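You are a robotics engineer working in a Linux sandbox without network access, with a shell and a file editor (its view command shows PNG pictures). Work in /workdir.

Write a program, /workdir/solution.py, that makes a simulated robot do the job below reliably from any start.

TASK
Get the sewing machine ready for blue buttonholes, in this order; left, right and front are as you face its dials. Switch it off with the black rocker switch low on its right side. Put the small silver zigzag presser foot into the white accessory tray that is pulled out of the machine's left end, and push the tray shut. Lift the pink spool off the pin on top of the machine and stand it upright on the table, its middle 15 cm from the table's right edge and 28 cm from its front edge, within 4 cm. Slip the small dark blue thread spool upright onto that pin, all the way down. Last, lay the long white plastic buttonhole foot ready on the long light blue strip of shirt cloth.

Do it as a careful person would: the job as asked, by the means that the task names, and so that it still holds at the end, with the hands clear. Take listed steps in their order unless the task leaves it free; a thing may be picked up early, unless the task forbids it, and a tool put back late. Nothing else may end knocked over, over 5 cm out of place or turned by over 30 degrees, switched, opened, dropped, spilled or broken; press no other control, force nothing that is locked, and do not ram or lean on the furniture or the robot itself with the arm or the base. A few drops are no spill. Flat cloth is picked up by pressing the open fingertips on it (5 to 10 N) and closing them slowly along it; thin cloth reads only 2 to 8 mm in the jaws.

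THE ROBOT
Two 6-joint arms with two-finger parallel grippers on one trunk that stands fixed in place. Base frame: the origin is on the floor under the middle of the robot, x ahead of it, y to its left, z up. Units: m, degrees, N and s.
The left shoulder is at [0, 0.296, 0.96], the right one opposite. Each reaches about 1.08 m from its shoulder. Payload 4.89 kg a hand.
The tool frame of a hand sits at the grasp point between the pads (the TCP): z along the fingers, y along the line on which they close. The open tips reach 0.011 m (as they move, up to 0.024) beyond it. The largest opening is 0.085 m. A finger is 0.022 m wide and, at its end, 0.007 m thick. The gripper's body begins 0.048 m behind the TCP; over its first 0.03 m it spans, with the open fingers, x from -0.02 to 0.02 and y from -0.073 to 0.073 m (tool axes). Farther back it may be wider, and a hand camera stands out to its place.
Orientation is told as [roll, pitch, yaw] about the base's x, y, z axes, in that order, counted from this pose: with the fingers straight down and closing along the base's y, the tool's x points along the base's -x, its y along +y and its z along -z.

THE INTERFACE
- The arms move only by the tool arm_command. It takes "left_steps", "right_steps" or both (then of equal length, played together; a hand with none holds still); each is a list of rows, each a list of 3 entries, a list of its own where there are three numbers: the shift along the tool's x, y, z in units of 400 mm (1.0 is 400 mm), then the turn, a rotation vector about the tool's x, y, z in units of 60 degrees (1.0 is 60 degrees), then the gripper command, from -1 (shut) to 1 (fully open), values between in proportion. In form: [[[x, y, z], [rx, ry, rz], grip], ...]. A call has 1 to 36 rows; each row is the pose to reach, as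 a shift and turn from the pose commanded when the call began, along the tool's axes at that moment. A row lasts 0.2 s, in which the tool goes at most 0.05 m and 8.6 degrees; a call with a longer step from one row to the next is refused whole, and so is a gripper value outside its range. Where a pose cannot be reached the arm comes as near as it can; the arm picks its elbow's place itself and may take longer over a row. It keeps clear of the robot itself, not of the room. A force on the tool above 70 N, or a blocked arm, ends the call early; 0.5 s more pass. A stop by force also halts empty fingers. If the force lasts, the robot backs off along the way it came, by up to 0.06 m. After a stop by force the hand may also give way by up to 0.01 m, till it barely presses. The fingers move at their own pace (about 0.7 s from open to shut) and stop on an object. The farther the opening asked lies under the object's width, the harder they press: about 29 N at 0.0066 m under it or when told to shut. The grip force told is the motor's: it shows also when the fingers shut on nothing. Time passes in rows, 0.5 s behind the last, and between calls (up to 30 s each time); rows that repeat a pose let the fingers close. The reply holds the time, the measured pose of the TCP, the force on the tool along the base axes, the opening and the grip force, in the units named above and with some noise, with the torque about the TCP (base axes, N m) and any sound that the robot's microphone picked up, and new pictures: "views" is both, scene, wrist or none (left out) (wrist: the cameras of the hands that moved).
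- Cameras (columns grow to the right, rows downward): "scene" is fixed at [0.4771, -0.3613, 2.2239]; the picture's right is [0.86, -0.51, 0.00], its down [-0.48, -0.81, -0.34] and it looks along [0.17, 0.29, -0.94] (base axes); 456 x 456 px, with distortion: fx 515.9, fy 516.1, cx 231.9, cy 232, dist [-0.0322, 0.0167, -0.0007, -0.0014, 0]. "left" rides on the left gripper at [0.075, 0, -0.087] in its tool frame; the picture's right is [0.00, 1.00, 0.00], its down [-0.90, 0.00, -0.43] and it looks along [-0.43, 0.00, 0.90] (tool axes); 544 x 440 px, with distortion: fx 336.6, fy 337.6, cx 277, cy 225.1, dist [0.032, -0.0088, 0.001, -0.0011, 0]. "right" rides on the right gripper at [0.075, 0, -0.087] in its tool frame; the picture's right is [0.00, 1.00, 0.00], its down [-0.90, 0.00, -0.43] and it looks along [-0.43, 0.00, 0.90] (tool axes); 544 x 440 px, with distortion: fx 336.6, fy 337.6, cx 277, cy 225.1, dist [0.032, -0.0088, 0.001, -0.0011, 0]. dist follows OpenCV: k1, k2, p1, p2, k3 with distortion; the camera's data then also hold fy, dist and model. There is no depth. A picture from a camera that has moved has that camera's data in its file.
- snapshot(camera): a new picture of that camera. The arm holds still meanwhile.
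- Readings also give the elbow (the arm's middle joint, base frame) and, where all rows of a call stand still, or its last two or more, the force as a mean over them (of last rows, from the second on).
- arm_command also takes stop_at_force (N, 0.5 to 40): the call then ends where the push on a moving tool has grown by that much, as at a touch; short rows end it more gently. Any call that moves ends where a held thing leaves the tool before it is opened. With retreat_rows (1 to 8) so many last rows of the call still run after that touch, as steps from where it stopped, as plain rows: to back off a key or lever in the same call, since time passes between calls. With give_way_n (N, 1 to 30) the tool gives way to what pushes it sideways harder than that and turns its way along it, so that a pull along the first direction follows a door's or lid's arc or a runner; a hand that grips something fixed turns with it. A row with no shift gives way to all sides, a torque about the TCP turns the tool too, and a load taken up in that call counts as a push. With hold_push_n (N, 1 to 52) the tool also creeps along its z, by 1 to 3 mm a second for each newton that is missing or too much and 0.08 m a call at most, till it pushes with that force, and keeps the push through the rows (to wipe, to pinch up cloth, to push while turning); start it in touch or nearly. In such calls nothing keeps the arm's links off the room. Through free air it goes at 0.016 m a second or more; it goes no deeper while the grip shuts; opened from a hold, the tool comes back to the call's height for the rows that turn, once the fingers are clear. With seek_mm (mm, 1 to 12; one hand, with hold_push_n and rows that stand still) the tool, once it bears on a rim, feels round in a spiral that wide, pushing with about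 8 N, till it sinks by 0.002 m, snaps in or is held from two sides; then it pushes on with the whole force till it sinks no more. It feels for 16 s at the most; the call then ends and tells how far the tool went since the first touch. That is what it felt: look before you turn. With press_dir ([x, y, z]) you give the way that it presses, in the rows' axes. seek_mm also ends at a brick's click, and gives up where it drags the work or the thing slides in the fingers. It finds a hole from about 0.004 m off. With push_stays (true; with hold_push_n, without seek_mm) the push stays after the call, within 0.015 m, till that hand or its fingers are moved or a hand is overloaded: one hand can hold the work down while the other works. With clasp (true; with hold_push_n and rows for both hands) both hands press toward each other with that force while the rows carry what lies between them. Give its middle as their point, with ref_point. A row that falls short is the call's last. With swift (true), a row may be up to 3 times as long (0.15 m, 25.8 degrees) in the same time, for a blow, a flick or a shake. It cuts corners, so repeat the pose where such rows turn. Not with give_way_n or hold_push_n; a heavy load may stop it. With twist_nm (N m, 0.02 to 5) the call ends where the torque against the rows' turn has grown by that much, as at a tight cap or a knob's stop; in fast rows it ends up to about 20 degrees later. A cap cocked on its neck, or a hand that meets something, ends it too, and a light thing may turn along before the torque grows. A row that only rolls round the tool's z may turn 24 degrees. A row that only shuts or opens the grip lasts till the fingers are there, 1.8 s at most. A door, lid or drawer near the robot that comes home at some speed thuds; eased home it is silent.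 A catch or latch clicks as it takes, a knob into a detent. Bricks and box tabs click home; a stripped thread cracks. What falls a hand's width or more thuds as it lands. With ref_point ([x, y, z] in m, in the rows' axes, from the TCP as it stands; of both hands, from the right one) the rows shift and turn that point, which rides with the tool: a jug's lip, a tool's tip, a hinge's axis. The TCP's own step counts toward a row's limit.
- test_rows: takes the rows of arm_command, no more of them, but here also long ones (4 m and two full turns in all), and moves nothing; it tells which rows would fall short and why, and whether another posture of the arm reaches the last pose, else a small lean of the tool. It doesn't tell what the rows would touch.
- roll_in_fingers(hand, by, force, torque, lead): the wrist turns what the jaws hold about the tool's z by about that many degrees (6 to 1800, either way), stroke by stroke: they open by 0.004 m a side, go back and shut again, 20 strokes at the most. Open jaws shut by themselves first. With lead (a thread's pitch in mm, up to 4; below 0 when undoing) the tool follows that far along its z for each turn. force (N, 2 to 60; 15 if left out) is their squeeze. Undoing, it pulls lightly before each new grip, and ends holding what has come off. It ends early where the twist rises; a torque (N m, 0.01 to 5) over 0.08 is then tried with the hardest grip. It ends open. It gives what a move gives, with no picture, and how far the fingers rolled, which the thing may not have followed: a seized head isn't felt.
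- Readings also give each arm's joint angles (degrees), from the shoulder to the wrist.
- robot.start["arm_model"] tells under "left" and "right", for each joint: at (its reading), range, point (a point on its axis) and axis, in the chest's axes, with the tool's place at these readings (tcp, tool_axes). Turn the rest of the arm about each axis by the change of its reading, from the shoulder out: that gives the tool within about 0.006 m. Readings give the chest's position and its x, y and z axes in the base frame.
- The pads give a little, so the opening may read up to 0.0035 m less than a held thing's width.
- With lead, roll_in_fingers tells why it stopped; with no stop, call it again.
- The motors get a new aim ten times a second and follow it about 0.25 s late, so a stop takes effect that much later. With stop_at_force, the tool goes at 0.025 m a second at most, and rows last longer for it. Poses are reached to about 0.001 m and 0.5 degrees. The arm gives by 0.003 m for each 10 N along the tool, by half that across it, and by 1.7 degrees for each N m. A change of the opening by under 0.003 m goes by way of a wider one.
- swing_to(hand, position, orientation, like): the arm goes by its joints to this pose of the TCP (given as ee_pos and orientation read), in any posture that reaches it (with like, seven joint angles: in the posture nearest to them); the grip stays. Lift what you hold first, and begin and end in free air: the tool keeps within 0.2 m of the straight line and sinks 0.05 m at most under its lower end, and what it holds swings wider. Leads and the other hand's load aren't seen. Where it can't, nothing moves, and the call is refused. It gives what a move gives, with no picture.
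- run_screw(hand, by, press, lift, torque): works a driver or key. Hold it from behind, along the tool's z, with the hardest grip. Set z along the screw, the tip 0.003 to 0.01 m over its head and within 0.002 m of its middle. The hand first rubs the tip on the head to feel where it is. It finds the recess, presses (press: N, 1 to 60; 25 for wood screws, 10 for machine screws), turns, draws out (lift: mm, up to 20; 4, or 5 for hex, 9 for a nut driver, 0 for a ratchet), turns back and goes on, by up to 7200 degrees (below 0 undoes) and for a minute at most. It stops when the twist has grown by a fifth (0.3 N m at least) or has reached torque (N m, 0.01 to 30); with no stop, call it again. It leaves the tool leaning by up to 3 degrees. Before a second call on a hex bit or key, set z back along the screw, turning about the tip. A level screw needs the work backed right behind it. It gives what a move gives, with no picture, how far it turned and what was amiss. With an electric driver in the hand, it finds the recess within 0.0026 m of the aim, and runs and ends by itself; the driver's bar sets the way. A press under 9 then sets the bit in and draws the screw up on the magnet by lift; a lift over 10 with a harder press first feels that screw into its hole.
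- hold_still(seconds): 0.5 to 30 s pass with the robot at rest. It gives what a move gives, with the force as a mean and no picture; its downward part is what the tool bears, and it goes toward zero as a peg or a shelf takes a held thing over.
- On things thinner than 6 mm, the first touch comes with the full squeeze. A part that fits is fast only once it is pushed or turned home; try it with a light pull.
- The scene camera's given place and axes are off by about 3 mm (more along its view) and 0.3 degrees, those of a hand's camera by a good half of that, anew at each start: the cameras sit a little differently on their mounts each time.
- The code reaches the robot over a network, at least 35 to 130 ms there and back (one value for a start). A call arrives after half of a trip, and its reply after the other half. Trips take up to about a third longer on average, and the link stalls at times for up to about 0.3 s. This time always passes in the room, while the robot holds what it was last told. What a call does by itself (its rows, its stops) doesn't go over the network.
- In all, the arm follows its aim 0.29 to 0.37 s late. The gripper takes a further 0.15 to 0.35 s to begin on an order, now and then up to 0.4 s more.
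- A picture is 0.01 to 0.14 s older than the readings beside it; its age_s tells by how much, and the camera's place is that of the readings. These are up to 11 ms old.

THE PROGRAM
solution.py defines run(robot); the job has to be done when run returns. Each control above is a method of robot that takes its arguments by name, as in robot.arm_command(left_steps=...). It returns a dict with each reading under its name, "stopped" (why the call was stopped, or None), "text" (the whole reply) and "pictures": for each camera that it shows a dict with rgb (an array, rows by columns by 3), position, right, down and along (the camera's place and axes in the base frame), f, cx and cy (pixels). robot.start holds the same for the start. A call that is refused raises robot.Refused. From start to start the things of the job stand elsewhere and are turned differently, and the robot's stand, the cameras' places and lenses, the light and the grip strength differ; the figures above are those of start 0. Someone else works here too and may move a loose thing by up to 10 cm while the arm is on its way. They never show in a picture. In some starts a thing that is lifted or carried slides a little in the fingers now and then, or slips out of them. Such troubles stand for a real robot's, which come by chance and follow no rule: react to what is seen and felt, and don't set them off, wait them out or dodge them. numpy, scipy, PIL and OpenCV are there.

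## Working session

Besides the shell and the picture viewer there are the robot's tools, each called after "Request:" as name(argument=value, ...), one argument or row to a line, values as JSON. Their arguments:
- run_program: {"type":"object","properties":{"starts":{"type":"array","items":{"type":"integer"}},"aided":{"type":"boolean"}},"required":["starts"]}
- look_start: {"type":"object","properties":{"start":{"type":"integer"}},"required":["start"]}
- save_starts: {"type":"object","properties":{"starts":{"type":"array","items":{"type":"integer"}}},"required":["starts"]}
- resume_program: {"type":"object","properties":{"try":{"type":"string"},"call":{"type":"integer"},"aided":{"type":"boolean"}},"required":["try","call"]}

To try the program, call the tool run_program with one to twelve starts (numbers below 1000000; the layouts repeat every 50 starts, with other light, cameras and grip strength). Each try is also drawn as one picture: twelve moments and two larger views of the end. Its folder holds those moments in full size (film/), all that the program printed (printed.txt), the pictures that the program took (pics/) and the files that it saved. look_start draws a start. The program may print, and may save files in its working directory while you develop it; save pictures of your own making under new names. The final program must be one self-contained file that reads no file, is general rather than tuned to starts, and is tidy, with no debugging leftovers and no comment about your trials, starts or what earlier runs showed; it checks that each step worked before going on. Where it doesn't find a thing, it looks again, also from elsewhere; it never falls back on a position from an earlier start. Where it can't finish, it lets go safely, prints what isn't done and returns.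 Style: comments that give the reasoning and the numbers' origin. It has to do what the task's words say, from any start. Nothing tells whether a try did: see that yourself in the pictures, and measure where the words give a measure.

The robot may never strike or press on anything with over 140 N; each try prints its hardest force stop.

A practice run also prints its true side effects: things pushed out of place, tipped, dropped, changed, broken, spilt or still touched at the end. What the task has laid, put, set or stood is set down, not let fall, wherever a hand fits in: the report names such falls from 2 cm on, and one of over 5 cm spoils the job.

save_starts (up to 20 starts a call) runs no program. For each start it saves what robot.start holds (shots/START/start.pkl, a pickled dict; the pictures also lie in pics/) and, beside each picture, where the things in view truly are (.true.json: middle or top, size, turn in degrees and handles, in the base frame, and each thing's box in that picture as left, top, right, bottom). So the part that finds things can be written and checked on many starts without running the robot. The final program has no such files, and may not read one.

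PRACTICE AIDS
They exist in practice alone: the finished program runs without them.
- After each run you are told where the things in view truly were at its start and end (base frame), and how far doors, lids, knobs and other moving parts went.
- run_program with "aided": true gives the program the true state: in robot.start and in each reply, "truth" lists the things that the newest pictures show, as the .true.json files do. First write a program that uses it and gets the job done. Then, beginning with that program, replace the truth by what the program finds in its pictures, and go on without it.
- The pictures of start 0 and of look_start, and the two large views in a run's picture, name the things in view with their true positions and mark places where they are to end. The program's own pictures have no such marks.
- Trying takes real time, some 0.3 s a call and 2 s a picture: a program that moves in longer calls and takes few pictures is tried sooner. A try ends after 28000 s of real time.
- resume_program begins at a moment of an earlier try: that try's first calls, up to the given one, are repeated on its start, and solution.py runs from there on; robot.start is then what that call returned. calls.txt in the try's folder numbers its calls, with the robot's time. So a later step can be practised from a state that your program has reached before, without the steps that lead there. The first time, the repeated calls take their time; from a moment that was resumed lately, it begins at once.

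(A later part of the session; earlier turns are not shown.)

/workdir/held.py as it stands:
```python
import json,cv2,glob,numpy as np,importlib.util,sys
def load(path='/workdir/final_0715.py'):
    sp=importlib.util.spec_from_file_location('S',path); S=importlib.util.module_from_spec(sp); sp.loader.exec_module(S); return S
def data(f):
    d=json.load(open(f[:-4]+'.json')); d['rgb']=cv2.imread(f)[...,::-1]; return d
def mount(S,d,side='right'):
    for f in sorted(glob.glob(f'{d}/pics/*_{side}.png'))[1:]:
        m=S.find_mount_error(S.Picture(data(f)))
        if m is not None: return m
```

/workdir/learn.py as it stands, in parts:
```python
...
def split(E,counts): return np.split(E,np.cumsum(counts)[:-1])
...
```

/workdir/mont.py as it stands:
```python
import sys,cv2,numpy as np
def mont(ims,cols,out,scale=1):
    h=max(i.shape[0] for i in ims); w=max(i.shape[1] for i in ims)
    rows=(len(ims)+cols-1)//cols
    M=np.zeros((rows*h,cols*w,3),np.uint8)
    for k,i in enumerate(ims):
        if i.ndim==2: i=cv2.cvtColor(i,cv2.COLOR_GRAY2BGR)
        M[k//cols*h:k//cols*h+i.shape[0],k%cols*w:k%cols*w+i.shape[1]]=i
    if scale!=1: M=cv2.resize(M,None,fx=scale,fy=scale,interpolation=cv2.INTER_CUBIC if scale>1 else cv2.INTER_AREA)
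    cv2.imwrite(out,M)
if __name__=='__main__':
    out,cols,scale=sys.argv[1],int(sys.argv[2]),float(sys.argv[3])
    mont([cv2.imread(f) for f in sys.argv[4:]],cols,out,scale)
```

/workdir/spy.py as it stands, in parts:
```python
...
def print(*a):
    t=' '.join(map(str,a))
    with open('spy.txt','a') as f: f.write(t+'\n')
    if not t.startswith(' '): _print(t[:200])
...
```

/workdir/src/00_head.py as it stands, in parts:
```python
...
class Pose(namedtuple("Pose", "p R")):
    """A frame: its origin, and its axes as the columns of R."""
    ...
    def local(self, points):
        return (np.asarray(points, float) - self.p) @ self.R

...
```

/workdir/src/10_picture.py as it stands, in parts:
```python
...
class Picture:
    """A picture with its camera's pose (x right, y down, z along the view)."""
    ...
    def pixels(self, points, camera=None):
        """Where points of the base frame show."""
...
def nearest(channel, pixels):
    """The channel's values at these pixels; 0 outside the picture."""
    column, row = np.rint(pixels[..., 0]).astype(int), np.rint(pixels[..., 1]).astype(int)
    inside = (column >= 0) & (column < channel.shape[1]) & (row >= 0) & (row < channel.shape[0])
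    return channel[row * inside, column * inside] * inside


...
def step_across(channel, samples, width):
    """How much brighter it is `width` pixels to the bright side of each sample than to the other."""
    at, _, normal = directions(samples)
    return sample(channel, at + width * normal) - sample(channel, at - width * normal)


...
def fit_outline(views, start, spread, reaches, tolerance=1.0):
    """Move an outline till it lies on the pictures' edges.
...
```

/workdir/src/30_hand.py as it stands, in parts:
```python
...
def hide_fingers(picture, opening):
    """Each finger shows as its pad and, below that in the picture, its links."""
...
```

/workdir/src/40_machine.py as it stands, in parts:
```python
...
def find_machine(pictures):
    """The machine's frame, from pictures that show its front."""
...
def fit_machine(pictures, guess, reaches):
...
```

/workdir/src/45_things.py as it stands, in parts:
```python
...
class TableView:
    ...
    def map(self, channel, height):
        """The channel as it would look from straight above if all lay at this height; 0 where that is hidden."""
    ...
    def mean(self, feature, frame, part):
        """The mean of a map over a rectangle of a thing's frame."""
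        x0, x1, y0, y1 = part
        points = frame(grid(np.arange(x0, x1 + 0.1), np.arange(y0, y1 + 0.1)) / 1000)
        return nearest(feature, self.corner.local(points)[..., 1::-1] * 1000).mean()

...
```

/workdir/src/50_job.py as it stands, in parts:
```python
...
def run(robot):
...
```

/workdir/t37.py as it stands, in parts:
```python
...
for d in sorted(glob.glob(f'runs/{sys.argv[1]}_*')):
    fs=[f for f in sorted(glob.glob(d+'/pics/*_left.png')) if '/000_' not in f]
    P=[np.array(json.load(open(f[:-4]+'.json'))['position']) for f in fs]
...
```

```bash
cd /workdir; cat src/44_spools.py src/45_things.py
```

```text
# ---------------------------------------------------------------------------------------------
# Seeing a spool
# ---------------------------------------------------------------------------------------------
# A spool's frame lies in the middle of its underside, with z along its axis.

PINK, BLUE = "pink spool", "blue spool"
THREAD_RADIUS = {PINK: 0.0138, BLUE: 0.0124}


def spool_balls(spool):
    centres = np.vstack([rim(0.0075, z, range(0, 360, 60))[:, 0] for z in (0.007, 0.02, 0.034, 0.047)])
    return np.c_[spool(centres), np.full(len(centres), 0.009)]


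def thread_tint(picture, name):
    """A channel that is high on this spool's thread and about zero on white and grey."""
    return picture.ratio(0, 1) if name == PINK else picture.ratio(2, 0)


def flange_edges(facing):
    """The top flange and its hole. Of the flange's rim the upper edge shows on the far side, and
    the lower one on the side `facing` the camera."""
    angles = np.arange(0, 360, 10)
    flange = rim(SPOOL_RADIUS, SPOOL_HEIGHT - FLANGE / 2, angles)
    flange[..., 2] -= 0.3 * FLANGE * np.cos(np.radians(angles - facing))[:, None]
    return np.vstack([flange, rim(HOLE_RADIUS, SPOOL_HEIGHT, angles[::2], False)])


def fit_flange(picture, guess, spread, reaches=(4, 2)):
    """A spool's frame from its top flange alone; it keeps the axis of `guess`. None if none is there."""
    edges = guess(flange_edges(azimuth_of(guess.local(picture.camera.p))))
    edges = edges[picture.shows(edges[:, 0])]
    if len(edges) < 36:
        return None
    fit = fit_outline([(picture.shade, 0.5, lambda shift: picture.pixels(edges + shift))], np.zeros(3), spread, reaches)
    return guess.shifted(fit.values) if fit.support > 0.55 else None


def seek_flange(picture, guess, within):
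    """A spool's frame, where its top may lie some way to the side of the guess."""
    edges = guess(flange_edges(azimuth_of(guess.local(picture.camera.p))))
    steps = np.arange(-within, within + 1e-6, 0.0007)
    shifts = grid(steps, steps).reshape(-1, 3) @ guess.R.T
    shift = max(shifts, key=lambda s: step_across(picture.shade, picture.pixels(edges + s), 2.5).clip(max=3).sum())
    return fit_flange(picture, guess.shifted(shift), [0.004] * 3, (8, 4, 2))


def fit_held_spool(picture, guess, name):
    """The frame of a spool between the fingers, where it may have slid and turned; or None.

    The flange gives the top. The place where the thread ends on the lower flange gives the axis."""
    guess = seek_flange(picture, guess, 0.012)
    if guess is None:
        return None
    facing = azimuth_of(guess.local(picture.camera.p))
    flange, thread = flange_edges(facing), rim(THREAD_RADIUS[name], FLANGE, facing + np.linspace(-55, 55, 23))
    tint, top = thread_tint(picture, name), SPOOL_HEIGHT * UP

    def frame(values):
        axes = guess.R @ spin([*values[3:], 0])
        return Pose(guess(top) + values[:3] - axes @ top, axes)

    def thread_end(values):
        return np.median(step_across(tint, picture.pixels(frame(values)(thread)), 2.5))

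    across = heading(facing + 90)[:2]
    start = max((np.r_[0, 0, 0, angle * across] for angle in np.arange(-20, 20.1, 0.5)), key=thread_end)
    if thread_end(start) < 0.12:   # it reads 0.3 and more; where the top flange hides it, the axis would be a guess
        return None
    fit = fit_outline([(picture.shade, 0.5, lambda values: picture.pixels(frame(values)(flange))),
                       (tint, 0.08, lambda values: picture.pixels(frame(values)(thread)))],
                      start, [0.003, 0.003, 0.003, 5, 5], [6, 3, 2])
    return frame(fit.values) if fit.support > 0.55 else None


def lying(middle):
    """The frame of a spool that lies along the x of the level frame `middle`, with its own x down."""
    return middle @ Pose(vec(-SPOOL_HEIGHT / 2, 0, SPOOL_RADIUS), turn("y", 90))


def end_for_end(spool):
    return spool @ Pose(SPOOL_HEIGHT * UP, turn("x", 180))


def ground_under(spool):
    return PIN_SEAT_Z if spool.p[2] > TRAY_TOP_Z else TABLE_Z


def fit_lying_spool(picture, guess, name):
    """A lying spool's frame from the outline of its thread, close to a guess; or None."""
    middle = level_pose(*guess(SPOOL_MIDDLE)[:2], ground_under(guess), azimuth_of(guess.R[:, 2]))
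    eye, radius = lying(middle).local(picture.camera.p), THREAD_RADIUS[name]
    facing = azimuth_of(eye)
    away = np.clip(0.007 * (SPOOL_HEIGHT / 2 - eye[2]) / np.hypot(*eye[:2]), -0.01, 0.01)   # from the nearer flange
    sides = np.vstack([edge(radius * out + (0.012 + max(away, 0)) * UP, radius * out + (0.042 + min(away, 0)) * UP, -out, 12)
                       for out in (heading(facing - 88), heading(facing + 88))])
    ends = []
    for z, inward in ((0.003, 1), (SPOOL_HEIGHT - 0.003, -1)):
        # Seen from beyond an end, that flange's rim hides the last of the thread.
        ends.append(rim(SPOOL_RADIUS if inward * (eye[2] - z) < 0 else radius, z, facing + np.linspace(-45, 45, 10)))
        ends[-1][:, 2] = ends[-1][:, 0] + 1e-4 * inward * UP

    def frame(values):
        return lying(middle @ level_pose(values[0], values[1], 0, values[2]))

    def outline(values):
        """The colour bleeds over its edge on dark ground and falls short of it on white, so the size is fitted too."""
        size = 1 + values[[3, 3, 4]]
        return picture.pixels(frame(values)((np.vstack([sides] + ends) - SPOOL_MIDDLE) * size + SPOOL_MIDDLE))

    fit = fit_outline([(thread_tint(picture, name), 0.08, outline)],
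                      np.zeros(5), [0.005, 0.003, 5, 0.06, 0.02], [10, 5, 3], 1.5)
    return frame(fit.values) if fit.support > 0.7 else None


def label_contrast(picture, spool):
    """How much darker than their ground the marks on the spool's top end are; None if that does not show."""
    spool = seek_flange(picture, spool, 0.003)
    if spool is None:
        return None
    face = [rim(radius, SPOOL_HEIGHT, range(0, 360, 5))[:, 0] for radius in np.arange(0.0065, 0.0116, 0.001)]
    greys = sample(picture.grey, picture.pixels(spool(face)))
    # A line of print spans 70 degrees at most; shading is wider.
    return np.percentile(1 - greys / grey_closing(greys, size=(1, 15), mode="wrap"), 95)


def spool_name(picture, spool):
    """Which spool this is, by the thread on its side against its white flange; None if that does not show."""
    facing = azimuth_of(spool.local(picture.camera.p))
    side = picture.pixels(spool([rim(0.012, z, facing + vec(-30, 0, 30))[:, 0] for z in np.arange(0.005, 0.04, 0.005)]))
    white = picture.pixels(spool(rim(0.009, SPOOL_HEIGHT, range(0, 360, 20))[:, 0]))
    # The pink reads about 0.8 over the white and the blue 0.7; wood stays under 0.25.
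    for name in THREAD_RADIUS:
        tint = thread_tint(picture, name)
        if np.percentile(sample(tint, side), 75) - np.median(sample(tint, white)) > 0.38:
            return name
    return None


def find_on_machine(picture, machine, name):
    """The frame of a spool that stands or lies on the machine's top; or None."""
    tint = thread_tint(picture, name)
    top = machine(grid(np.arange(*TOP_X, 0.001), np.arange(*TOP_Y, 0.001), PIN_SEAT_Z))
    # As it would look from straight above if all were as high as a lying spool's axis, one pixel a millimetre.
    thread = sample(tint, picture.pixels(top + SPOOL_RADIUS * UP)) - np.median(sample(tint, picture.pixels(top))) > 0.38
    count, labels = cv2.connectedComponents(cv2.morphologyEx(np.uint8(thread), cv2.MORPH_OPEN, disc(4)))
    for patch in (top[labels == label] for label in range(1, count)):
        # The thread of an upright spool seems to stretch away from the camera, beginning at its foot.
        away = unit((patch.mean(axis=0) - picture.camera.p) * [1, 1, 0])
        foot = patch[patch @ away < np.min(patch @ away) + 0.01].mean(axis=0)
        spool = seek_flange(picture, Pose(foot + 0.022 * away, machine.R), 0.016)
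        spool = spool and fit_flange(picture, spool.raised(PIN_SEAT_Z - spool.p[2]), [0.003, 0.003, 1e-5])
        if spool is not None and spool_name(picture, spool) == name:
            return spool
        # Of a lying one, the nearer flange may hide so much that the patch is hardly longer than wide.
        centre, _, angle = cv2.minAreaRect(np.float32(1000 * patch[:, :2]))
        for nearer, yaw in itertools.product((0.003, 0.009), (0, 90, 45, 135)):
            guess = level_pose(*vec(*centre) / 1000, PIN_SEAT_Z, angle + yaw).shifted(-nearer * away)
            spool = fit_lying_spool(picture, lying(guess), name)
            if spool is not None:
                return spool
    return None


# ---------------------------------------------------------------------------------------------
# Seeing the loose things on the table
# ---------------------------------------------------------------------------------------------
# A foot's frame lies on the table under its middle, with x along it toward its toes. Its parts are
# rectangles (x from, x to, y from, y to) in millimetres, measured on rectified pictures of it.

ZIGZAG, BUTTONHOLE, CLOTH = "zigzag foot", "buttonhole foot", "cloth"
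BODY = {ZIGZAG: [(-15.5, 15.5, -8, 8)],
        BUTTONHOLE: [(-53.5, 53.5, 7, 10.4), (-53.5, 53.5, -10.4, -7),    # the rails
                     (-53.5, -21, -7, 7), (17, 53.5, -7, 7),              # between them, beside the window
                     (-72, -53.5, -8, 8),                                 # the button guide
                     (-31, -25, -14.5, -10), (-9, -4, -14.5, -10)]}       # two tabs on one rail
CLOTH_SIZE = vec(0.24, 0.09)
MARGIN = 6   # mm of bare ground round a foot that count in the search for it
ZIGZAG_SIDES = np.vstack([edge((-0.0145, s * 0.008, 0.002), (0.0145, s * 0.008, 0.002), (0, -s, 0), 20) for s in (-1, 1)])
ZIGZAG_ENDS = np.vstack([edge((s * 0.0155, -0.007, 0.002), (s * 0.0155, 0.007, 0.002), (-s, 0, 0), 10) for s in (-1, 1)])
ZIGZAG_EDGES = np.vstack([ZIGZAG_SIDES, ZIGZAG_ENDS])


def foot_balls(foot, name):
    """Balls in the foot's corners and along its sides."""
    points = [(x, y, 3) for x0, x1, y0, y1 in BODY[name] for y in {min(y0 + 3, y1 - 3), max(y0 + 3, y1 - 3)}
              for x in np.linspace(x0 + 3, x1 - 3, math.ceil((x1 - x0) / 7))]
    return np.c_[foot(np.array(points) / 1000), np.full(len(points), 0.004)]


def thing_balls(name, frame):
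    return foot_balls(frame, name) if name in BODY else spool_balls(frame)


def stencil(body):
    """A mask with one pixel a millimetre, indexed by x and y, with the thing's middle at its centre."""
    half = math.ceil(np.abs(body).max() + MARGIN) + 2
    x, y = np.ogrid[-half:half + 1, -half:half + 1]
    return np.clip(sum(np.clip(np.minimum(x - x0, x1 - x) + 0.5, 0, 1) * np.clip(np.minimum(y - y0, y1 - y) + 0.5, 0, 1)
                       for x0, x1, y0, y1 in body), 0, 1).astype(np.float32)


def matches(feature, mask, margin, yaws, count):
    """Where a map is high under a mask and low in a margin round it: the best (x, y, yaw), in map
    pixels and degrees."""
    border = cv2.dilate(mask, disc(margin)) - mask
    kernel = mask / mask.sum() - border / border.sum()
    centre = (len(mask) // 2,) * 2
    scores = np.array([cv2.filter2D(feature, -1, cv2.warpAffine(kernel, cv2.getRotationMatrix2D(centre, yaw, 1), mask.shape),
                                    borderType=cv2.BORDER_CONSTANT) for yaw in yaws])
    best, found = scores.max(axis=0), []
    for _ in range(count):
        x, y = np.unravel_index(best.argmax(), best.shape)
        found.append((x, y, yaws[scores[:, x, y].argmax()]))
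        cv2.circle(best, (int(y), int(x)), 3 * margin, -1, -1)
    return found


def toe_evidence(picture, foot):
    """How clearly the ground shows through the zigzag foot's needle slot (4.5 mm from its middle) and
    through the slit between its toes, if these lie toward the frame's x."""
    def colours(xs, ys):
        pixels = picture.pixels(foot(grid(xs, ys, 2) / 1000))
        return np.log([sample(picture.rgb[..., k], pixels).ravel() + 10 for k in range(3)]).T

    def steel(xs, ys):
        return np.linalg.norm(colours(xs, ys) - ground, axis=1).mean()

    ground = np.median(colours(range(-14, 15, 2), (-12, 12)), axis=0)
    along, across = np.arange(7, 15, 0.5), np.arange(-2.5, 2.6, 0.5)
    return (max(steel([x - 3, x + 3], across) - steel([x], across) for x in (3.5, 4.5, 5.5))
            + max(steel(along, [y - 2.5, y + 2.5]) - steel(along, [y]) for y in (-0.7, 0, 0.7)))


class TableView:
    """The frames of the loose things that one picture shows on the table, by name, in `things`."""

    def __init__(self, picture, room, names):
        self.picture, self.room = picture, room
        self.colours = Colours(picture, room.machine)
        # Maps have one pixel a millimetre. They cover 0.6 by 0.65 m of the table, round where the camera looks.
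        middle = room.table.local(picture.on_plane(picture.centre, TABLE_Z * UP))
        self.corner = room.table @ level_pose(*np.clip(middle[:2] - 0.35, 0, [0.15, 0.6]), TABLE_Z, 0)
        self.points = self.corner(grid(np.arange(600) / 1000, np.arange(650) / 1000))
        self.blank = np.zeros(self.points.shape[:2], np.uint8)   # 1 on what is already accounted for
        self.projections = {}
        self.things = {name: spool for name, spool in self.find_upright_spools().items() if name in names}
        for name, find in ((PINK, lambda: self.find_lying_spool(PINK)), (BLUE, lambda: self.find_lying_spool(BLUE)),
                           (CLOTH, self.find_cloth), (BUTTONHOLE, self.find_buttonhole_foot), (ZIGZAG, self.find_zigzag_foot)):
            frame = find() if name in names and name not in self.things else None
            if frame is not None:
                self.things[name] = frame

    def map(self, channel, height):
        """The channel as it would look from straight above if all lay at this height; 0 where that is hidden."""
        picture = self.picture
        if height not in self.projections:
            points = self.points + height * UP
            in_sight = np.uint8(self.room.in_sight(picture.camera.p, points[2::5, 2::5]))
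            self.projections[height] = np.float32(picture.pixels(points)), cv2.resize(in_sight, self.blank.shape[::-1])
        pixels, in_sight = self.projections[height]
        shown = cv2.remap(picture.free, pixels, None, cv2.INTER_NEAREST) & in_sight & ~self.blank
        fine = picture.focal[0] * 0.001 / (picture.camera.p[2] - TABLE_Z)
        smooth = cv2.GaussianBlur(np.float32(channel), (0, 0), 0.45 * max(fine, 1))
        return cv2.remap(smooth, pixels, None, cv2.INTER_LINEAR) * shown

    def frame(self, x, y, yaw):
        return self.corner @ level_pose(x / 1000, y / 1000, 0, yaw)

    def mean(self, feature, frame, part):
        """The mean of a map over a rectangle of a thing's frame."""
        x0, x1, y0, y1 = part
        points = frame(grid(np.arange(x0, x1 + 0.1), np.arange(y0, y1 + 0.1)) / 1000)
        return nearest(feature, self.corner.local(points)[..., 1::-1] * 1000).mean()

    def covered(self, frame, body):
        x, y, _ = np.moveaxis(1000 * frame.local(self.points), -1, 0)
        return np.any([(x0 <= x) & (x <= x1) & (y0 <= y) & (y <= y1) for x0, x1, y0, y1 in body], axis=0)

    def search(self, feature, mask, yaws, count):
        """The frames where a map best matches a mask: first roughly, at half the size, then to the degree."""
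        def halved(image, first=0):
            return cv2.GaussianBlur(image, (0, 0), 0.8)[first::2, first::2]

        half = len(mask) // 2 + 4
        for x, y, yaw in matches(halved(feature), halved(mask, half % 2), MARGIN // 2, yaws, count):
            patch = cv2.getRectSubPix(feature, (2 * half + 1,) * 2, (2.0 * y, 2.0 * x))
            dx, dy, yaw = matches(patch, mask, MARGIN, np.arange(yaw - 10, yaw + 10.1), 1)[0]
            yield self.frame(2 * x + dx - half, 2 * y + dy - half, yaw)

    def find_upright_spools(self):
        """A white disc with a dark hole at the spool's height, and thread of one colour below it."""
        picture = self.picture
        white = self.map(self.colours.white, SPOOL_HEIGHT)
        radius = np.hypot(*np.ogrid[-22:23, -22:23]) / 1000
        spools = {}
        for x, y, _ in matches(white, np.float32((radius > HOLE_RADIUS) & (radius < SPOOL_RADIUS)), 5, [0], 4):
            spool = fit_flange(picture, self.frame(x, y, 0), [0.003, 0.003, 1e-5])
            if spool is not None:
                spools.setdefault(spool_name(picture, spool), spool)
                picture.hide(spool([rim(SPOOL_RADIUS + 0.002, z, range(0, 360, 30))[:, 0] for z in (0, SPOOL_HEIGHT)]))
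        return spools

    def find_lying_spool(self, name):
        """A patch of the thread's colour and size, 50 by 27 mm, that the spool's outline fits."""
        thread = cv2.morphologyEx(np.uint8(self.map(self.colours.thread[name], SPOOL_RADIUS) > 0.5), cv2.MORPH_OPEN, disc(4))
        count, labels = cv2.connectedComponents(thread)
        for label in range(1, count):
            centre, size, angle = cv2.minAreaRect(np.float32(np.argwhere(labels == label)))
            if 40 < max(size) < 75 and 18 < min(size) < 45:
                spool = fit_lying_spool(self.picture, lying(self.frame(*centre, angle + 90 * (size[0] < size[1]))), name)
                if spool is not None:
                    return spool
        return None

    def find_cloth(self):
        """The box round the light blue, if it has the strip's size. The strip's sides wave by 1 cm."""
        cloth = cv2.morphologyEx(np.uint8(self.map(self.colours.cloth, 0.002) > 0.5), cv2.MORPH_OPEN, disc(4))
        _, labels, stats, _ = cv2.connectedComponentsWithStats(cloth)
        pieces = np.flatnonzero(stats[:, cv2.CC_STAT_AREA] > 2000)[1:]   # the foot may cut it in two
        if not len(pieces):
            return None
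        centre, size, angle = cv2.minAreaRect(np.float32(np.argwhere(np.isin(labels, pieces))))
        if np.abs(vec(max(size), min(size)) / 1000 - CLOTH_SIZE).max() > 0.03:
            return None
        cloth = self.frame(*centre, angle + 90 * (size[0] < size[1]))
        around = cloth(grid(np.linspace(-0.13, 0.13, 14), np.linspace(-0.055, 0.055, 6)))
        return cloth if self.picture.shows(around).mean() > 0.95 else None   # else there may be more of it

    def find_buttonhole_foot(self):
        white, light = self.map(self.colours.white, 0.004), self.map(self.colours.light, 0.004)
        for foot in self.search(white, stencil(BODY[BUTTONHOLE]), np.arange(0, 360, 6), 3):
            solid = min(self.mean(white, foot, part) for part in
                        ((-70, -55, -6, 6), (-50, -24, -8, 8), (20, 51, -8, 8), (-18, 14, 8, 9), (-18, 14, -9, -8)))
            # The lamp's glare on the wood can pass for white, but it is dimmer than the foot.
            bright = white * (light > 0.7 * self.mean(light, foot, (-50, -24, -8, 8)))
            beside = max(self.mean(bright, foot, part) for part in ((-50, 50, 15, 18), (0, 50, -18, -15), (-14, 10, -2, 2)))
            if solid > 0.55 and beside < 0.4:
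                self.blank = cv2.dilate(np.uint8(self.covered(foot, BODY[BUTTONHOLE])), disc(3))
                return foot
        return None

    def find_zigzag_foot(self):
        """The steel mirrors the room, so it has no colour of its own. It shows as a busy patch on the
        smooth wood or cloth, and its straight sides tell it from the bobbin and the buttons."""
        picture = self.picture
        smooth = cv2.GaussianBlur(np.log(picture.grey + 20), (0, 0), 1.0)
        slopes = np.gradient(smooth)[::-1]
        # The wood's grain slopes by 0.01 a pixel, the foot's edges by 0.04 to 0.2.
        white = self.map(self.colours.white, 0.002)
        busy = np.maximum(self.map(np.clip(np.hypot(*slopes) / 0.02 - 1, 0, 1), 0.002), white)
        busy = cv2.morphologyEx(busy, cv2.MORPH_CLOSE, disc(4))
        blur = 3000 * (picture.camera.p[2] - TABLE_Z) / picture.focal[0]   # an edge is busy for 3 pixels to each side

        def across_and_along(foot):
            at, along, normal = directions(picture.pixels(foot(ZIGZAG_EDGES)))
            slope = np.stack([sample(s, at) for s in slopes], axis=1)
            return np.abs(np.sum(slope * normal, axis=1)), np.abs(np.sum(slope * along, axis=1))

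        def sharpness(foot):
            across, along = across_and_along(foot)
            return np.mean(np.sqrt(across) - np.sqrt(along))

        feet = []
        for foot in self.search(busy, stencil(BODY[ZIGZAG] + blur * vec(-1, 1, -1, 1)), np.arange(0, 180, 10), 10):
            x, y = 17.5 + blur, 10 + blur
            ends, sides = [(-x - 6, -x, -12, 12), (x, x + 6, -12, 12)], [(-13, 13, y, y + 3), (-13, 13, -y - 3, -y)]
            beside = sorted(self.mean(busy, foot, part) for part in ends + sides)
            # It may have a neighbour on one side, but what goes on white past an end is the buttonhole foot.
            if (self.mean(busy, foot, (-15, 15, -7, 7)) < 0.6 or beside[2] > 0.4
                    or max(self.mean(white, foot, part) for part in ends) > 0.15
                    or not picture.shows(foot(1.3 * ZIGZAG_EDGES[:, 0])).all()):
                continue
            for step in (1, 0.5):
                foot = max((foot @ level_pose(step * dx / 1000, step * dy / 1000, 0, step * yaw) for dx, dy, yaw in
                            itertools.product(range(-2, 3), range(-1, 2), range(-6, 7, 3))), key=sharpness)
            across, along = across_and_along(foot)
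            sharp = (across > 0.02) & (across > 2 * along)
            doubt = 0.12 * (max(self.mean(white, foot, part) for part in sides) > 0.15)   # it may be that foot's end
            if sharp[-len(ZIGZAG_ENDS):].mean() > 0.2:   # the shadow along the machine has sides, but no ends
                feet.append((sharp.mean() - doubt, foot))
        # The foot shows an edge along 0.7 to 0.95 of this outline, other things along 0.6 at most.
        share, foot = max(feet, key=lambda option: option[0], default=(0, None))
        if share < 0.65:
            return None
        return max((foot, foot @ level_pose(0, 0, 0, 180)), key=lambda frame: toe_evidence(picture, frame))
```

```bash
cd /workdir; cat runs/038_start181/printed.txt; ls runs/038_start181 runs/038_start181/pics | head -80; cat runs/038_start181/calls.txt | sed -n 40,110p | cut -c1-160; cat spy.py
```

```text
Trouble: the tray has not gone all the way in.
Trouble: the tray has not gone all the way in.
All steps are done.
runs/038_start181:
calls.txt
film
film.png
pics
printed.txt
solution.py

runs/038_start181/pics:
000_left.json
000_left.png
000_right.json
000_right.png
000_scene.json
000_scene.png
003_left.json
003_left.png
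007_right.json
007_right.png
013_right.json
013_right.png
016_right.json
016_right.png
022_right.json
022_right.png
028_right.json
028_right.png
040_right.json
040_right.png
047_left.json
047_left.png
051_left.json
051_left.png
055_left.json
055_left.png
083_left.json
083_left.png
098_left.json
098_left.png
101_left.json
101_left.png
104_left.json
104_left.png
119_left.json
119_left.png
122_left.json
122_left.png
125_left.json
125_left.png
140_left.json
140_left.png
143_left.json
143_left.png
151_right.json
151_right.png
155_right.json
155_right.png
168_right.json
168_right.png
174_right.json
174_right.png
179_right.json
179_right.png
181_right.json
181_right.png
185_right.json
185_right.png
189_right.json
189_right.png
193_right.json
193_right.png
204_right.json
204_right.png
215_right.json
215_right.png
222_left.json
222_left.png
225_left.json
225_left.png
228_left.json
40 67.6 s snapshot
41 69.0 s test_rows
42 73.8 s arm_command
43 74.0 s snapshot
44 76.4 s arm_command
45 77.7 s arm_command
46 78.8 s arm_command
47 82.2 s arm_command
48 83.5 s arm_command
49 84.6 s arm_command
50 85.7 s arm_command
51 88.7 s arm_command
52 91.2 s arm_command
53 92.9 s arm_command
54 94.6 s arm_command
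55 95.7 s arm_command
56 96.8 s arm_command
57 97.8 s arm_command
58 99.0 s arm_command
59 102.2 s arm_command
60 103.3 s arm_command
61 104.5 s arm_command
62 106.0 s arm_command
63 106.6 s test_rows
64 112.9 s arm_command
65 114.8 s arm_command
66 114.9 s snapshot
67 116.6 s arm_command
68 117.2 s test_rows
69 122.3 s arm_command
70 125.4 s arm_command
71 126.9 s arm_command
72 134.3 s arm_command
73 135.6 s arm_command
74 137.3 s arm_command
75 137.8 s test_rows
76 143.1 s arm_command
77 145.6 s arm_command
78 145.7 s snapshot
79 146.2 s test_rows
80 147.7 s arm_command
81 147.8 s snapshot
82 148.2 s test_rows
83 149.9 s arm_command
84 150.0 s snapshot
85 152.0 s arm_command
86 152.5 s test_rows
87 157.6 s arm_command
88 160.2 s arm_command
89 161.7 s arm_command
90 164.6 s arm_command
91 165.9 s arm_command
92 167.6 s arm_command
93 168.1 s test_rows
94 173.5 s arm_command
95 176.0 s arm_command
96 176.1 s snapshot
97 176.6 s test_rows
98 178.3 s arm_command
99 178.4 s snapshot
100 178.9 s test_rows
101 180.6 s arm_command
102 180.7 s snapshot
103 182.6 s arm_command
104 183.2 s test_rows
105 188.2 s arm_command
106 191.3 s arm_command
107 192.6 s arm_command
108 195.3 s arm_command
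109 196.6 s arm_command
110 198.5 s arm_command
# ---- development only ----
import pickle,sys,time,traceback
LOG=[]
_print=print
def print(*a):
    t=' '.join(map(str,a))
    with open('spy.txt','a') as f: f.write(t+'\n')
    if not t.startswith(' '): _print(t[:200])
def _where():
    return '/'.join(f.name for f in traceback.extract_stack() if hasattr(Job,f.name) and f.name not in('attempt','__init__','note','use'))
class Spy:
    def __init__(s,robot):
        s.r=robot; s.start={**globals().get('START0',{}),**robot.start}; s.Refused=robot.Refused; s.T={}; s.take(robot.start); s.n=0; s.last={}; s.job=None
    def take(s,r):
        th=r.get('truth')
        if isinstance(th,dict): th=th['things']
        s.now=th
        for t in th or []:
            n=t['name']
            if n=='thread spool':
                s.T['spools']=[u for u in th if u['name']==n]; continue
            if n=='accessory tray' and 'top' in t: n='trayfloor'
            s.T[n]=t
    def arm_command(s,**k):
        r=s.r.arm_command(**k); s.n+=1; h='left' if 'left_steps' in k else 'right'
        extra=[l for l in r['text'].split('\n') if not l.startswith(('left_','right_','time_s','chest'))]
        st=(r['stopped'] or ''); st='TOUCH' if 'as much as was asked' in st else st[:110]
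        print(' ',s.n,r['time_s'],h[0],len(k[h+'_steps']),*[f'{a[:4]}={b}' for a,b in k.items() if 'steps' not in a and 'dir' not in a],r[h+'_ee_pos'],r[h+'_orientation'],'F',r[h+'_contact_force'],'w',r[h+'_opening'],st,*[l for l in extra if 'heard' in l or 'seek' in l or 'felt' in l or 'short' in l],_where().split('/')[-1])
        s.watch(r)
        s.last[h]={k:v for k,v in r.items() if k.startswith(h)}
        return r
    def watch(s,r):
        th=r.get('truth') or []
        if isinstance(th,dict): th=th['things']
        old=s.__dict__.setdefault('old',{})
        for n in ('zigzag presser foot','white buttonhole foot','shirt placket strip','thread spool'):
            now=[(t['centre'],t.get('tilt')) for t in th if t['name']==n and abs(t['centre'][2]-.799)>.001]
            for c,tl in now:
                far=min(np.linalg.norm(np.array(c)-r[h+'_ee_pos']) for h in('left','right') if h+'_ee_pos' in r)
                if n in old and old[n] and len(old[n])>=len(now) and min(np.linalg.norm(np.array(c)-o[0]) for o in old[n])>.004 and far>.05: print('   ! MOVED',n,old[n],'->',c,tl)
            if len(now)>=len(old.get(n,[])): old[n]=now
    def test_rows(s,**k):
        r=s.r.test_rows(**k); s.n+=1
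        if 'every row' not in r['text']: print(' ',s.n,'TEST',r['text'][:250])
        return r
    def snapshot(s,camera):
        r=s.r.snapshot(camera=camera); s.n+=1; s.take(r); j=s.job; tag=_where() or s.tag
        LOG.append(dict(n=s.n,camera=camera,tag=tag,truth=s.now,last=s.last.get(camera,{k:v for k,v in s.start.items() if k.startswith(camera)}),
             machine=j and j.room.machine and tuple(j.room.machine),table=j and j.room.table and tuple(j.room.table),tray_out=j and j.room.tray_out,on_table=j and set(j.on_table)))
        pickle.dump(LOG,open('log.pkl','wb'))
        print(' ',s.n,'snapshot',camera,tag)
        return r
    tag=''
def _r(v):
    if isinstance(v,Pose): return f'P{v.p.round(4).tolist()} yaw {v.yaw:.1f} lean {np.degrees(v.R[:2,2]).round(1).tolist()}'
    if isinstance(v,np.ndarray): return str(v.round(4).tolist())
    if isinstance(v,(tuple,list)): return '('+', '.join(_r(x) for x in v)+')'
    if isinstance(v,dict): return '{'+', '.join(f'{k}: {_r(x)}' for k,x in v.items())+'}'
    return str(v)
def _trace(name):
    f=globals()[name]
    def g(*a,**k):
        t=time.process_time(); v=f(*a,**k); print('   =',name,_r(v),f'{time.process_time()-t:.1f}s'); return v
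    globals()[name]=g
for _n in('find_mount_error','fit_machine','find_table','find_rocker','find_tray','bin_change','fit_held_spool','label_contrast'): _trace(_n)
NAMES={ZIGZAG:'zigzag presser foot',BUTTONHOLE:'white buttonhole foot',CLOTH:'shirt placket strip'}
ORACLE=set()
_note=Job.note
def note(self,picture):
    t0=time.process_time(); things=_note(self,picture); spy=self.left.robot; out=[]
    for name in self.on_table:
        ts=[t for t in spy.now or [] if t['name']==NAMES.get(name,'thread spool') and t['centre'][2]<.9]
        f=things.get(name)
        if name in ORACLE and ts and picture.shows(np.array(ts[0]['centre'])):
            things[name]=level_pose(*ts[0]['centre'][:2],TABLE_Z,ts[0]['yaw']-90); self.place(name,things[name])
        if f is None: out.append(f'{name[:4]} -'+('?' if ts else '')); continue
        if not ts: out.append(f'{name[:4]} {f.p[:2].round(4)} {f.yaw:.0f}'+' LYING'*(lean(f)>45)); continue
        mid=f(SPOOL_MIDDLE) if name in THREAD_RADIUS else f.p
        t=min(ts,key=lambda t:distance(np.array(t['centre']),f.p))
        out.append(f"{name[:4]} {f.p[:2].round(3)} err {((mid-t['centre'])[:2]*1000).round(1)}"+(f" LYING {azimuth_of(f.R[:,2]):.0f} (tilt {t['tilt']})" if lean(f)>45 else f" tilt {t['tilt']}" if t.get('tilt') else '')+(f" {(f.yaw-t['yaw']+180)%180-90:.0f}" if name in BODY else ''))
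    print('   = note',' | '.join(sorted(out)),f'{time.process_time()-t0:.1f}s')
    return things
Job.note=note
_init=Job.__init__
def init(self,robot): _init(self,robot); robot.job=self
Job.__init__=init
_run=run
def run(robot): _run(Spy(robot))
```

```bash
cd /workdir; cat > t40.py <<'E'
import sys,glob,json,numpy as np,cv2
from held import *
from mont import mont
import subprocess
subprocess.run('cat src/[0-9]*.py > /tmp/S.py',shell=True)
S=load('/tmp/S.py')
d='runs/038_start181'
mr=mount(S,d,'right'); ml=mount(S,d,'left')
print(ml.p, mr.p)
P=lambda f,m:S.Picture(data(f'{d}/pics/{f}.png'),m)
a,b,c=P('003_left',ml),P('007_right',mr),P('013_right',mr)
for p in (a,b,c): S.hide_fingers(p,.085)
m=S.find_machine([a,b]); print(m.p,m.yaw)
m=S.fit_machine([c],m,[8,5,3,2]); print(m.p,m.yaw)
ims=[]
for f in ('047','098','101','104','119','122','140','143'):
    p=P(f+'_left',ml); S.hide_fingers(p,.085)
    def outline(values): return p.pixels(m(np.vstack([S.TRAY_END_EDGE,S.TRAY_BACK_EDGE])+[*values,0]))
    def evidence(out):
        s=outline([0,out])[:19]
        return np.median(S.step_across(p.shade,s,2)*S.nearest(p.free,s[:,0]))
    outs=np.arange(-0.01,.115,.0005); ev=np.array([evidence(o) for o in outs]); out=outs[ev.argmax()]
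    fit=S.fit_outline([(p.shade,1.0,outline)],[0,out],[.002,.002],[5,3],1.5)
    print(f,m.local(p.camera.p).round(3),round(out,4),ev.max().round(2),fit.values.round(4),round(fit.support,2))
    im=np.uint8(p.rgb[...,::-1]).copy(); im=cv2.resize(im,None,fx=2,fy=2)
    px=outline(fit.values)[:,0]
    for q in px: cv2.circle(im,tuple(np.int32(q*2+.5)),1,(0,0,255),-1)
    c0=np.int32(px.mean(0)*2); im=im[max(c0[1]-170,0):c0[1]+170,max(c0[0]-200,0):c0[0]+200]; ims.append(cv2.resize(im,(400,340)))
mont(ims,4,'v/a.png')
E
python3 t40.py
```

```text
[ 0.00158401 -0.00117246 -0.00236979] [ 0.00087082  0.00187461 -0.00181744]
[ 0.97070654 -0.12612786  0.        ] 0.013896496282564286
[ 0.96816399 -0.12470641  0.        ] 0.5900455034927554
047 [-0.025  0.327  1.042] 0.098 7.5 [-0.      0.0978] 0.62
098 [-0.039  0.291  1.039] -0.003 7.08 [ 0.     -0.0027] 0.48
101 [-0.044  0.293  1.099] -0.003 7.23 [ 0.     -0.0026] 0.38
104 [-0.088  0.333  1.139] 0.008 7.56 [0.0044 0.0083] 0.9
119 [-0.04   0.289  1.04 ] -0.003 7.25 [ 0.    -0.003] 0.45
122 [-0.049  0.29   1.098] -0.003 6.57 [ 0.     -0.0027] 0.38
140 [-0.042  0.289  1.039] -0.0035 7.12 [ 0.     -0.0032] 0.48
143 [-0.049  0.305  1.097] -0.003 6.7 [ 0.     -0.0024] 0.52
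```

View /workdir/v/a.png

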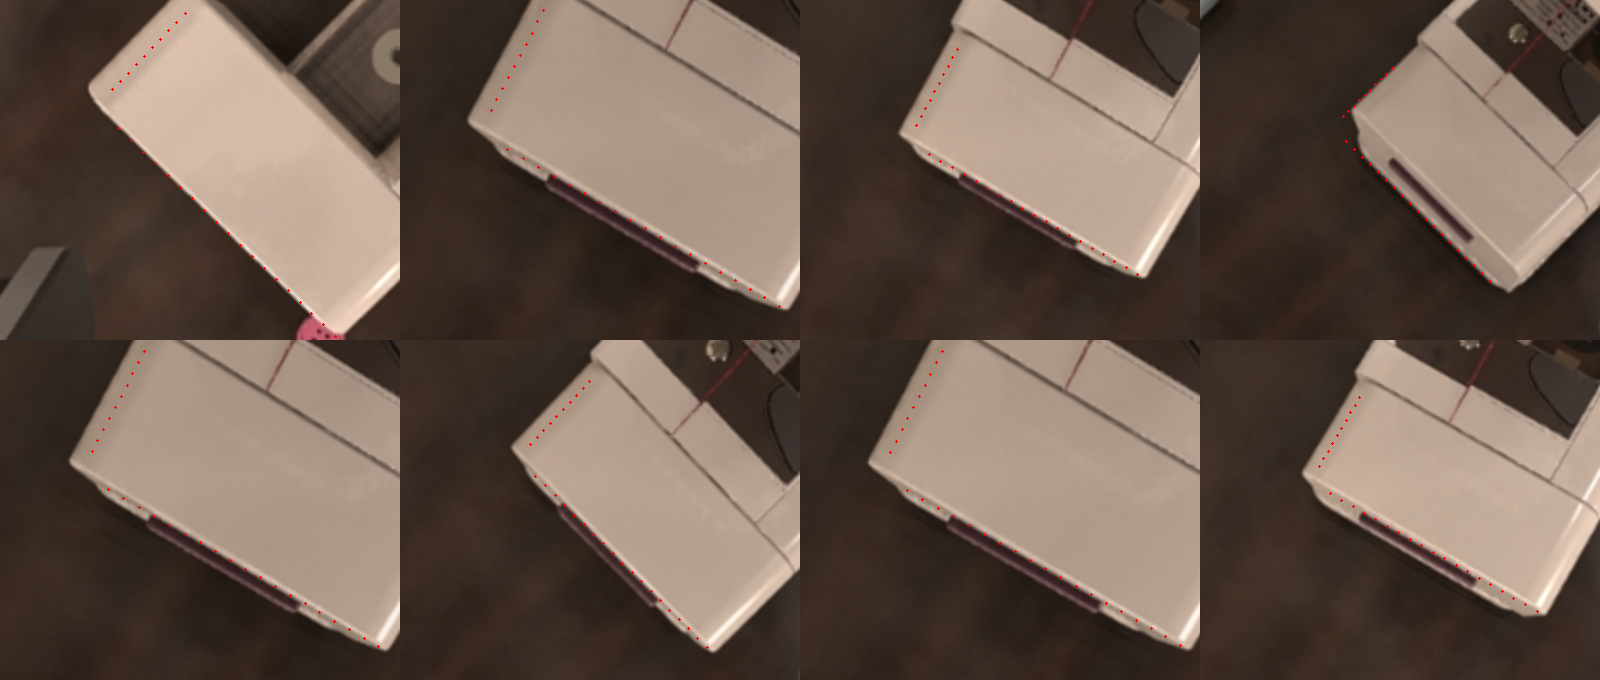

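```bash
cd /workdir; ls shots | tr '\n' ' '; echo; ls runs | wc -l; ls runs | cut -c1-3 | uniq -c | tr '\n' ';'; python3 - <<'E'
import json,glob
f=glob.glob('shots/31/pics/*scene.true.json') or glob.glob('shots/31/*scene*.true.json')
print(f)
t=json.load(open(f[0])); t=t['things'] if isinstance(t,dict) else t
for x in t: print({k:v for k,v in x.items() if k!='box'})
E
nproc
```

```text
0 1 10 11 12 13 14 15 16 169 17 172 18 19 2 20 21 22 23 24 25 26 27 28 29 3 30 31 32 33 34 35 36 37 38 39 4 40 41 42 43 44 45 46 47 48 49 5 50 51 52 53 54 55 56 57 58 59 6 7 8 9 
206
      1 002;      1 005;      1 006;      1 007;      1 008;      1 009;      3 010;      1 011;      1 012;     12 013;      1 014;      1 015;     12 016;      1 017;      1 018;      1 019;      1 020;      1 021;      1 022;      1 023;      1 024;     12 025;     12 026;      3 027;     12 028;     12 029;      6 030;     12 031;     12 032;     12 033;     12 034;      8 035;     12 036;     12 037;     12 038;      1 039;      1 040;      1 041;      1 042;      1 043;      1 045;      1 046;      1 047;      1 048;      1 049;      1 050;      1 051;['shots/31/pics/000_scene.true.json']
{'name': 'zigzag presser foot', 'centre': [0.663, 0.105, 0.763], 'size': [0.016, 0.031, 0.006], 'yaw': -5.0, 'tilt': 0, 'foot_top_z': [0.76, 0.766]}
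{'name': 'accessory tray', 'top': [0.929, 0.162, 0.782], 'size': [0.094, 0.042], 'yaw': -90.0}
{'name': 'accessory tray', 'centre': [0.921, 0.203, 0.812], 'handles': [[0.937, 0.259, 0.827]], 'moves': 'slides', 'axis': [0.0, 1.0, 0.0], 'now': 0.1, 'shut_open': [0.0, 0.1]}
{'name': 'thread spool', 'centre': [0.97, -0.126, 1.081], 'size': [0.029, 0.029, 0.054], 'yaw': -59.0, 'tilt': 0, 'foot_top_z': [1.054, 1.108]}
{'name': 'table right end', 'top': [0.785, -0.01, 0.76], 'size': [0.34, 0.16], 'yaw': -90.0}
{'name': 'thread spool', 'centre': [0.609, -0.108, 0.787], 'size': [0.029, 0.029, 0.054], 'yaw': 15.0, 'tilt': 0, 'foot_top_z': [0.76, 0.814]}
{'name': 'spool pin', 'top': [0.97, -0.126, 1.054], 'size': [0.034, 0.034], 'yaw': -90.0}
{'name': 'white buttonhole foot', 'centre': [0.707, 0.052, 0.764], 'size': [0.024, 0.107, 0.009], 'yaw': -90.0, 'tilt': 0, 'foot_top_z': [0.76, 0.769]}
{'name': 'shirt placket strip', 'centre': [0.532, 0.015, 0.761], 'corners': [[0.581, 0.13, 0.762], [0.492, 0.135, 0.763], [0.477, -0.102, 0.76], [0.567, -0.108, 0.76]], 'top_z': 0.763}
2
```

```bash
cd /workdir; cat > t41.py <<'E'
import sys,glob,json,numpy as np,cv2,pickle,os
from held import *
from multiprocessing import Pool
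S=load('/tmp/S.py')
def one(d):
    try:
        n=int(d.split('start')[1]); 
        t=json.load(open(f'shots/{n%50}/pics/000_scene.true.json')); t=t['things'] if isinstance(t,dict) else t
        pin=[x for x in t if x['name']=='spool pin'][0]['top']
        mr=mount(S,d,'right'); ml=mount(S,d,'left')
        L=sorted(glob.glob(d+'/pics/*_left.png'))[1:]; R=sorted(glob.glob(d+'/pics/*_right.png'))[1:]
        def P(f,m):
            p=S.Picture(data(f),m); S.hide_fingers(p,.085); return p
        m=S.find_machine([P(L[0],ml),P(R[0],mr)])
        m=S.fit_machine([P(R[1],mr)],m,[8,5,3,2]) or m
        fs=[]
        for f in L[1:]:
            p=P(f,ml); c=m.local(p.camera.p)
            for out in (.1,0):
                aim=m([-.03,(max(.285+out-.12,.25)+.285+out+.02)/2,.848]); v=p.camera.local(aim)
                if min(abs(np.linalg.norm(v)-k) for k in (.19,.25,.3))<.004 and abs(v[0])<.005: fs.append((f,out))
        return d,tuple(m),tuple(ml),pin,fs
    except Exception as e: return d,None,repr(e),None,None
ds=[d for d in sorted(glob.glob('runs/0*')) if '028'<=d[5:8]<='038']
with Pool(2) as p: res=p.map(one,ds)
pickle.dump(res,open('tray_set.pkl','wb'))
for d,m,ml,pin,fs in res:
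    if m is None: print(d,ml); continue
    m=S.Pose(*m); print(d[5:],((m.p-pin)[:2]*1000).round(1),round(m.yaw,2),''.join('o' if o else 's' for f,o in fs),end=' | ')
E
time python3 t41.py
```

```text
runs/028_start63 IndexError('list index out of range')
runs/028_start70 IndexError('list index out of range')
runs/028_start83 IndexError('list index out of range')
runs/028_start85 IndexError('list index out of range')
runs/028_start86 IndexError('list index out of range')
runs/028_start87 IndexError('list index out of range')
runs/028_start88 IndexError('list index out of range')
runs/028_start89 IndexError('list index out of range')
runs/028_start90 IndexError('list index out of range')
runs/028_start91 IndexError('list index out of range')
runs/028_start93 IndexError('list index out of range')
runs/028_start94 IndexError('list index out of range')
runs/029_start101 IndexError('list index out of range')
runs/029_start102 IndexError('list index out of range')
runs/029_start103 IndexError('list index out of range')
runs/029_start104 IndexError('list index out of range')
runs/029_start105 IndexError('list index out of range')
runs/029_start106 IndexError('list index out of range')
runs/029_start107 IndexError('list index out of range')
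runs/029_start95 IndexError('list index out of range')
runs/029_start96 IndexError('list index out of range')
runs/029_start97 IndexError('list index out of range')
runs/029_start98 IndexError('list index out of range')
runs/029_start99 IndexError('list index out of range')
runs/030_start1 IndexError('list index out of range')
runs/030_start2 IndexError('list index out of range')
runs/030_start3 IndexError('list index out of range')
runs/030_start5 IndexError('list index out of range')
runs/030_start6 IndexError('list index out of range')
runs/030_start7 IndexError('list index out of range')
runs/031_start110 IndexError('list index out of range')
runs/031_start111 IndexError('list index out of range')
runs/031_start112 IndexError('list index out of range')
runs/031_start113 IndexError('list index out of range')
runs/031_start114 IndexError('list index out of range')
runs/031_start115 IndexError('list index out of range')
runs/031_start116 IndexError('list index out of range')
runs/031_start121 IndexError('list index out of range')
runs/031_start138 IndexError('list index out of range')
runs/031_start142 IndexError('list index out of range')
runs/031_start150 IndexError('list index out of range')
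runs/031_start159 IndexError('list index out of range')
runs/032_start115 IndexError('list index out of range')
runs/032_start117 IndexError('list index out of range')
runs/032_start118 IndexError('list index out of range')
runs/032_start119 IndexError('list index out of range')
runs/032_start120 IndexError('list index out of range')
runs/032_start122 IndexError('list index out of range')
runs/032_start123 IndexError('list index out of range')
runs/032_start124 IndexError('list index out of range')
runs/032_start125 IndexError('list index out of range')
runs/032_start126 IndexError('list index out of range')
runs/032_start127 IndexError('list index out of range')
runs/032_start150 IndexError('list index out of range')
runs/033_start128 IndexError('list index out of range')
runs/033_start129 IndexError('list index out of range')
runs/033_start130 IndexError('list index out of range')
runs/033_start131 IndexError('list index out of range')
runs/033_start132 IndexError('list index out of range')
runs/033_start133 IndexError('list index out of range')
runs/033_start134 IndexError('list index out of range')
runs/033_start135 IndexError('list index out of range')
runs/033_start136 IndexError('list index out of range')
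runs/033_start137 IndexError('list index out of range')
runs/033_start139 IndexError('list index out of range')
runs/033_start140 IndexError('list index out of range')
runs/034_start141 IndexError('list index out of range')
runs/034_start143 IndexError('list index out of range')
runs/034_start144 IndexError('list index out of range')
runs/034_start145 IndexError('list index out of range')
runs/034_start146 IndexError('list index out of range')
runs/034_start147 IndexError('list index out of range')
runs/034_start148 IndexError('list index out of range')
runs/034_start149 IndexError('list index out of range')
runs/034_start151 IndexError('list index out of range')
runs/034_start152 IndexError('list index out of range')
runs/034_start153 IndexError('list index out of range')
runs/034_start154 IndexError('list index out of range')
runs/035_start2 IndexError('list index out of range')
runs/035_start4 IndexError('list index out of range')
runs/035_start41 IndexError('list index out of range')
runs/035_start44 IndexError('list index out of range')
runs/035_start45 IndexError('list index out of range')
runs/035_start5 IndexError('list index out of range')
runs/035_start6 IndexError('list index out of range')
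runs/035_start7 IndexError('list index out of range')
runs/036_start155 IndexError('list index out of range')
runs/036_start156 IndexError('list index out of range')
runs/036_start157 IndexError('list index out of range')
runs/036_start158 IndexError('list index out of range')
runs/036_start160 IndexError('list index out of range')
runs/036_start161 IndexError('list index out of range')
runs/036_start162 IndexError('list index out of range')
runs/036_start163 IndexError('list index out of range')
runs/036_start164 IndexError('list index out of range')
runs/036_start165 IndexError('list index out of range')
runs/036_start166 IndexError('list index out of range')
runs/036_start167 IndexError('list index out of range')
runs/037_start168 IndexError('list index out of range')
runs/037_start170 IndexError('list index out of range')
runs/037_start171 IndexError('list index out of range')
runs/037_start174 IndexError('list index out of range')
runs/037_start175 IndexError('list index out of range')
runs/037_start176 IndexError('list index out of range')
runs/037_start177 IndexError('list index out of range')
runs/037_start178 IndexError('list index out of range')
runs/037_start182 IndexError('list index out of range')
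runs/037_start188 IndexError('list index out of range')
runs/037_start200 IndexError('list index out of range')
runs/037_start209 IndexError('list index out of range')
038_start169 [-1.2 -0. ] -0.16 oos | runs/038_start172 IndexError('list index out of range')
038_start173 [-0.1  0.4] 0.18 oos | 038_start179 [-0.5 -0.6] 0.03 osos | 038_start180 [-1.3  0.7] 0.14 oos | 038_start181 [-1.8  1.3] 0.59 osssssss | 038_start183 [-0.   0.7] 0.42 oos | 038_start184 [-0.2  1.1] 0.25 oos | 038_start185 [ 0.  -0.2] 0.17 oos | runs/038_start186 IndexError('list index out of range')
038_start187 [-0.1  0.8] 0.15 oos | 038_start189 [-0.6  0.7] 0.26 oos | 
real	0m15.249s
user	0m14.641s
sys	0m2.333s
```

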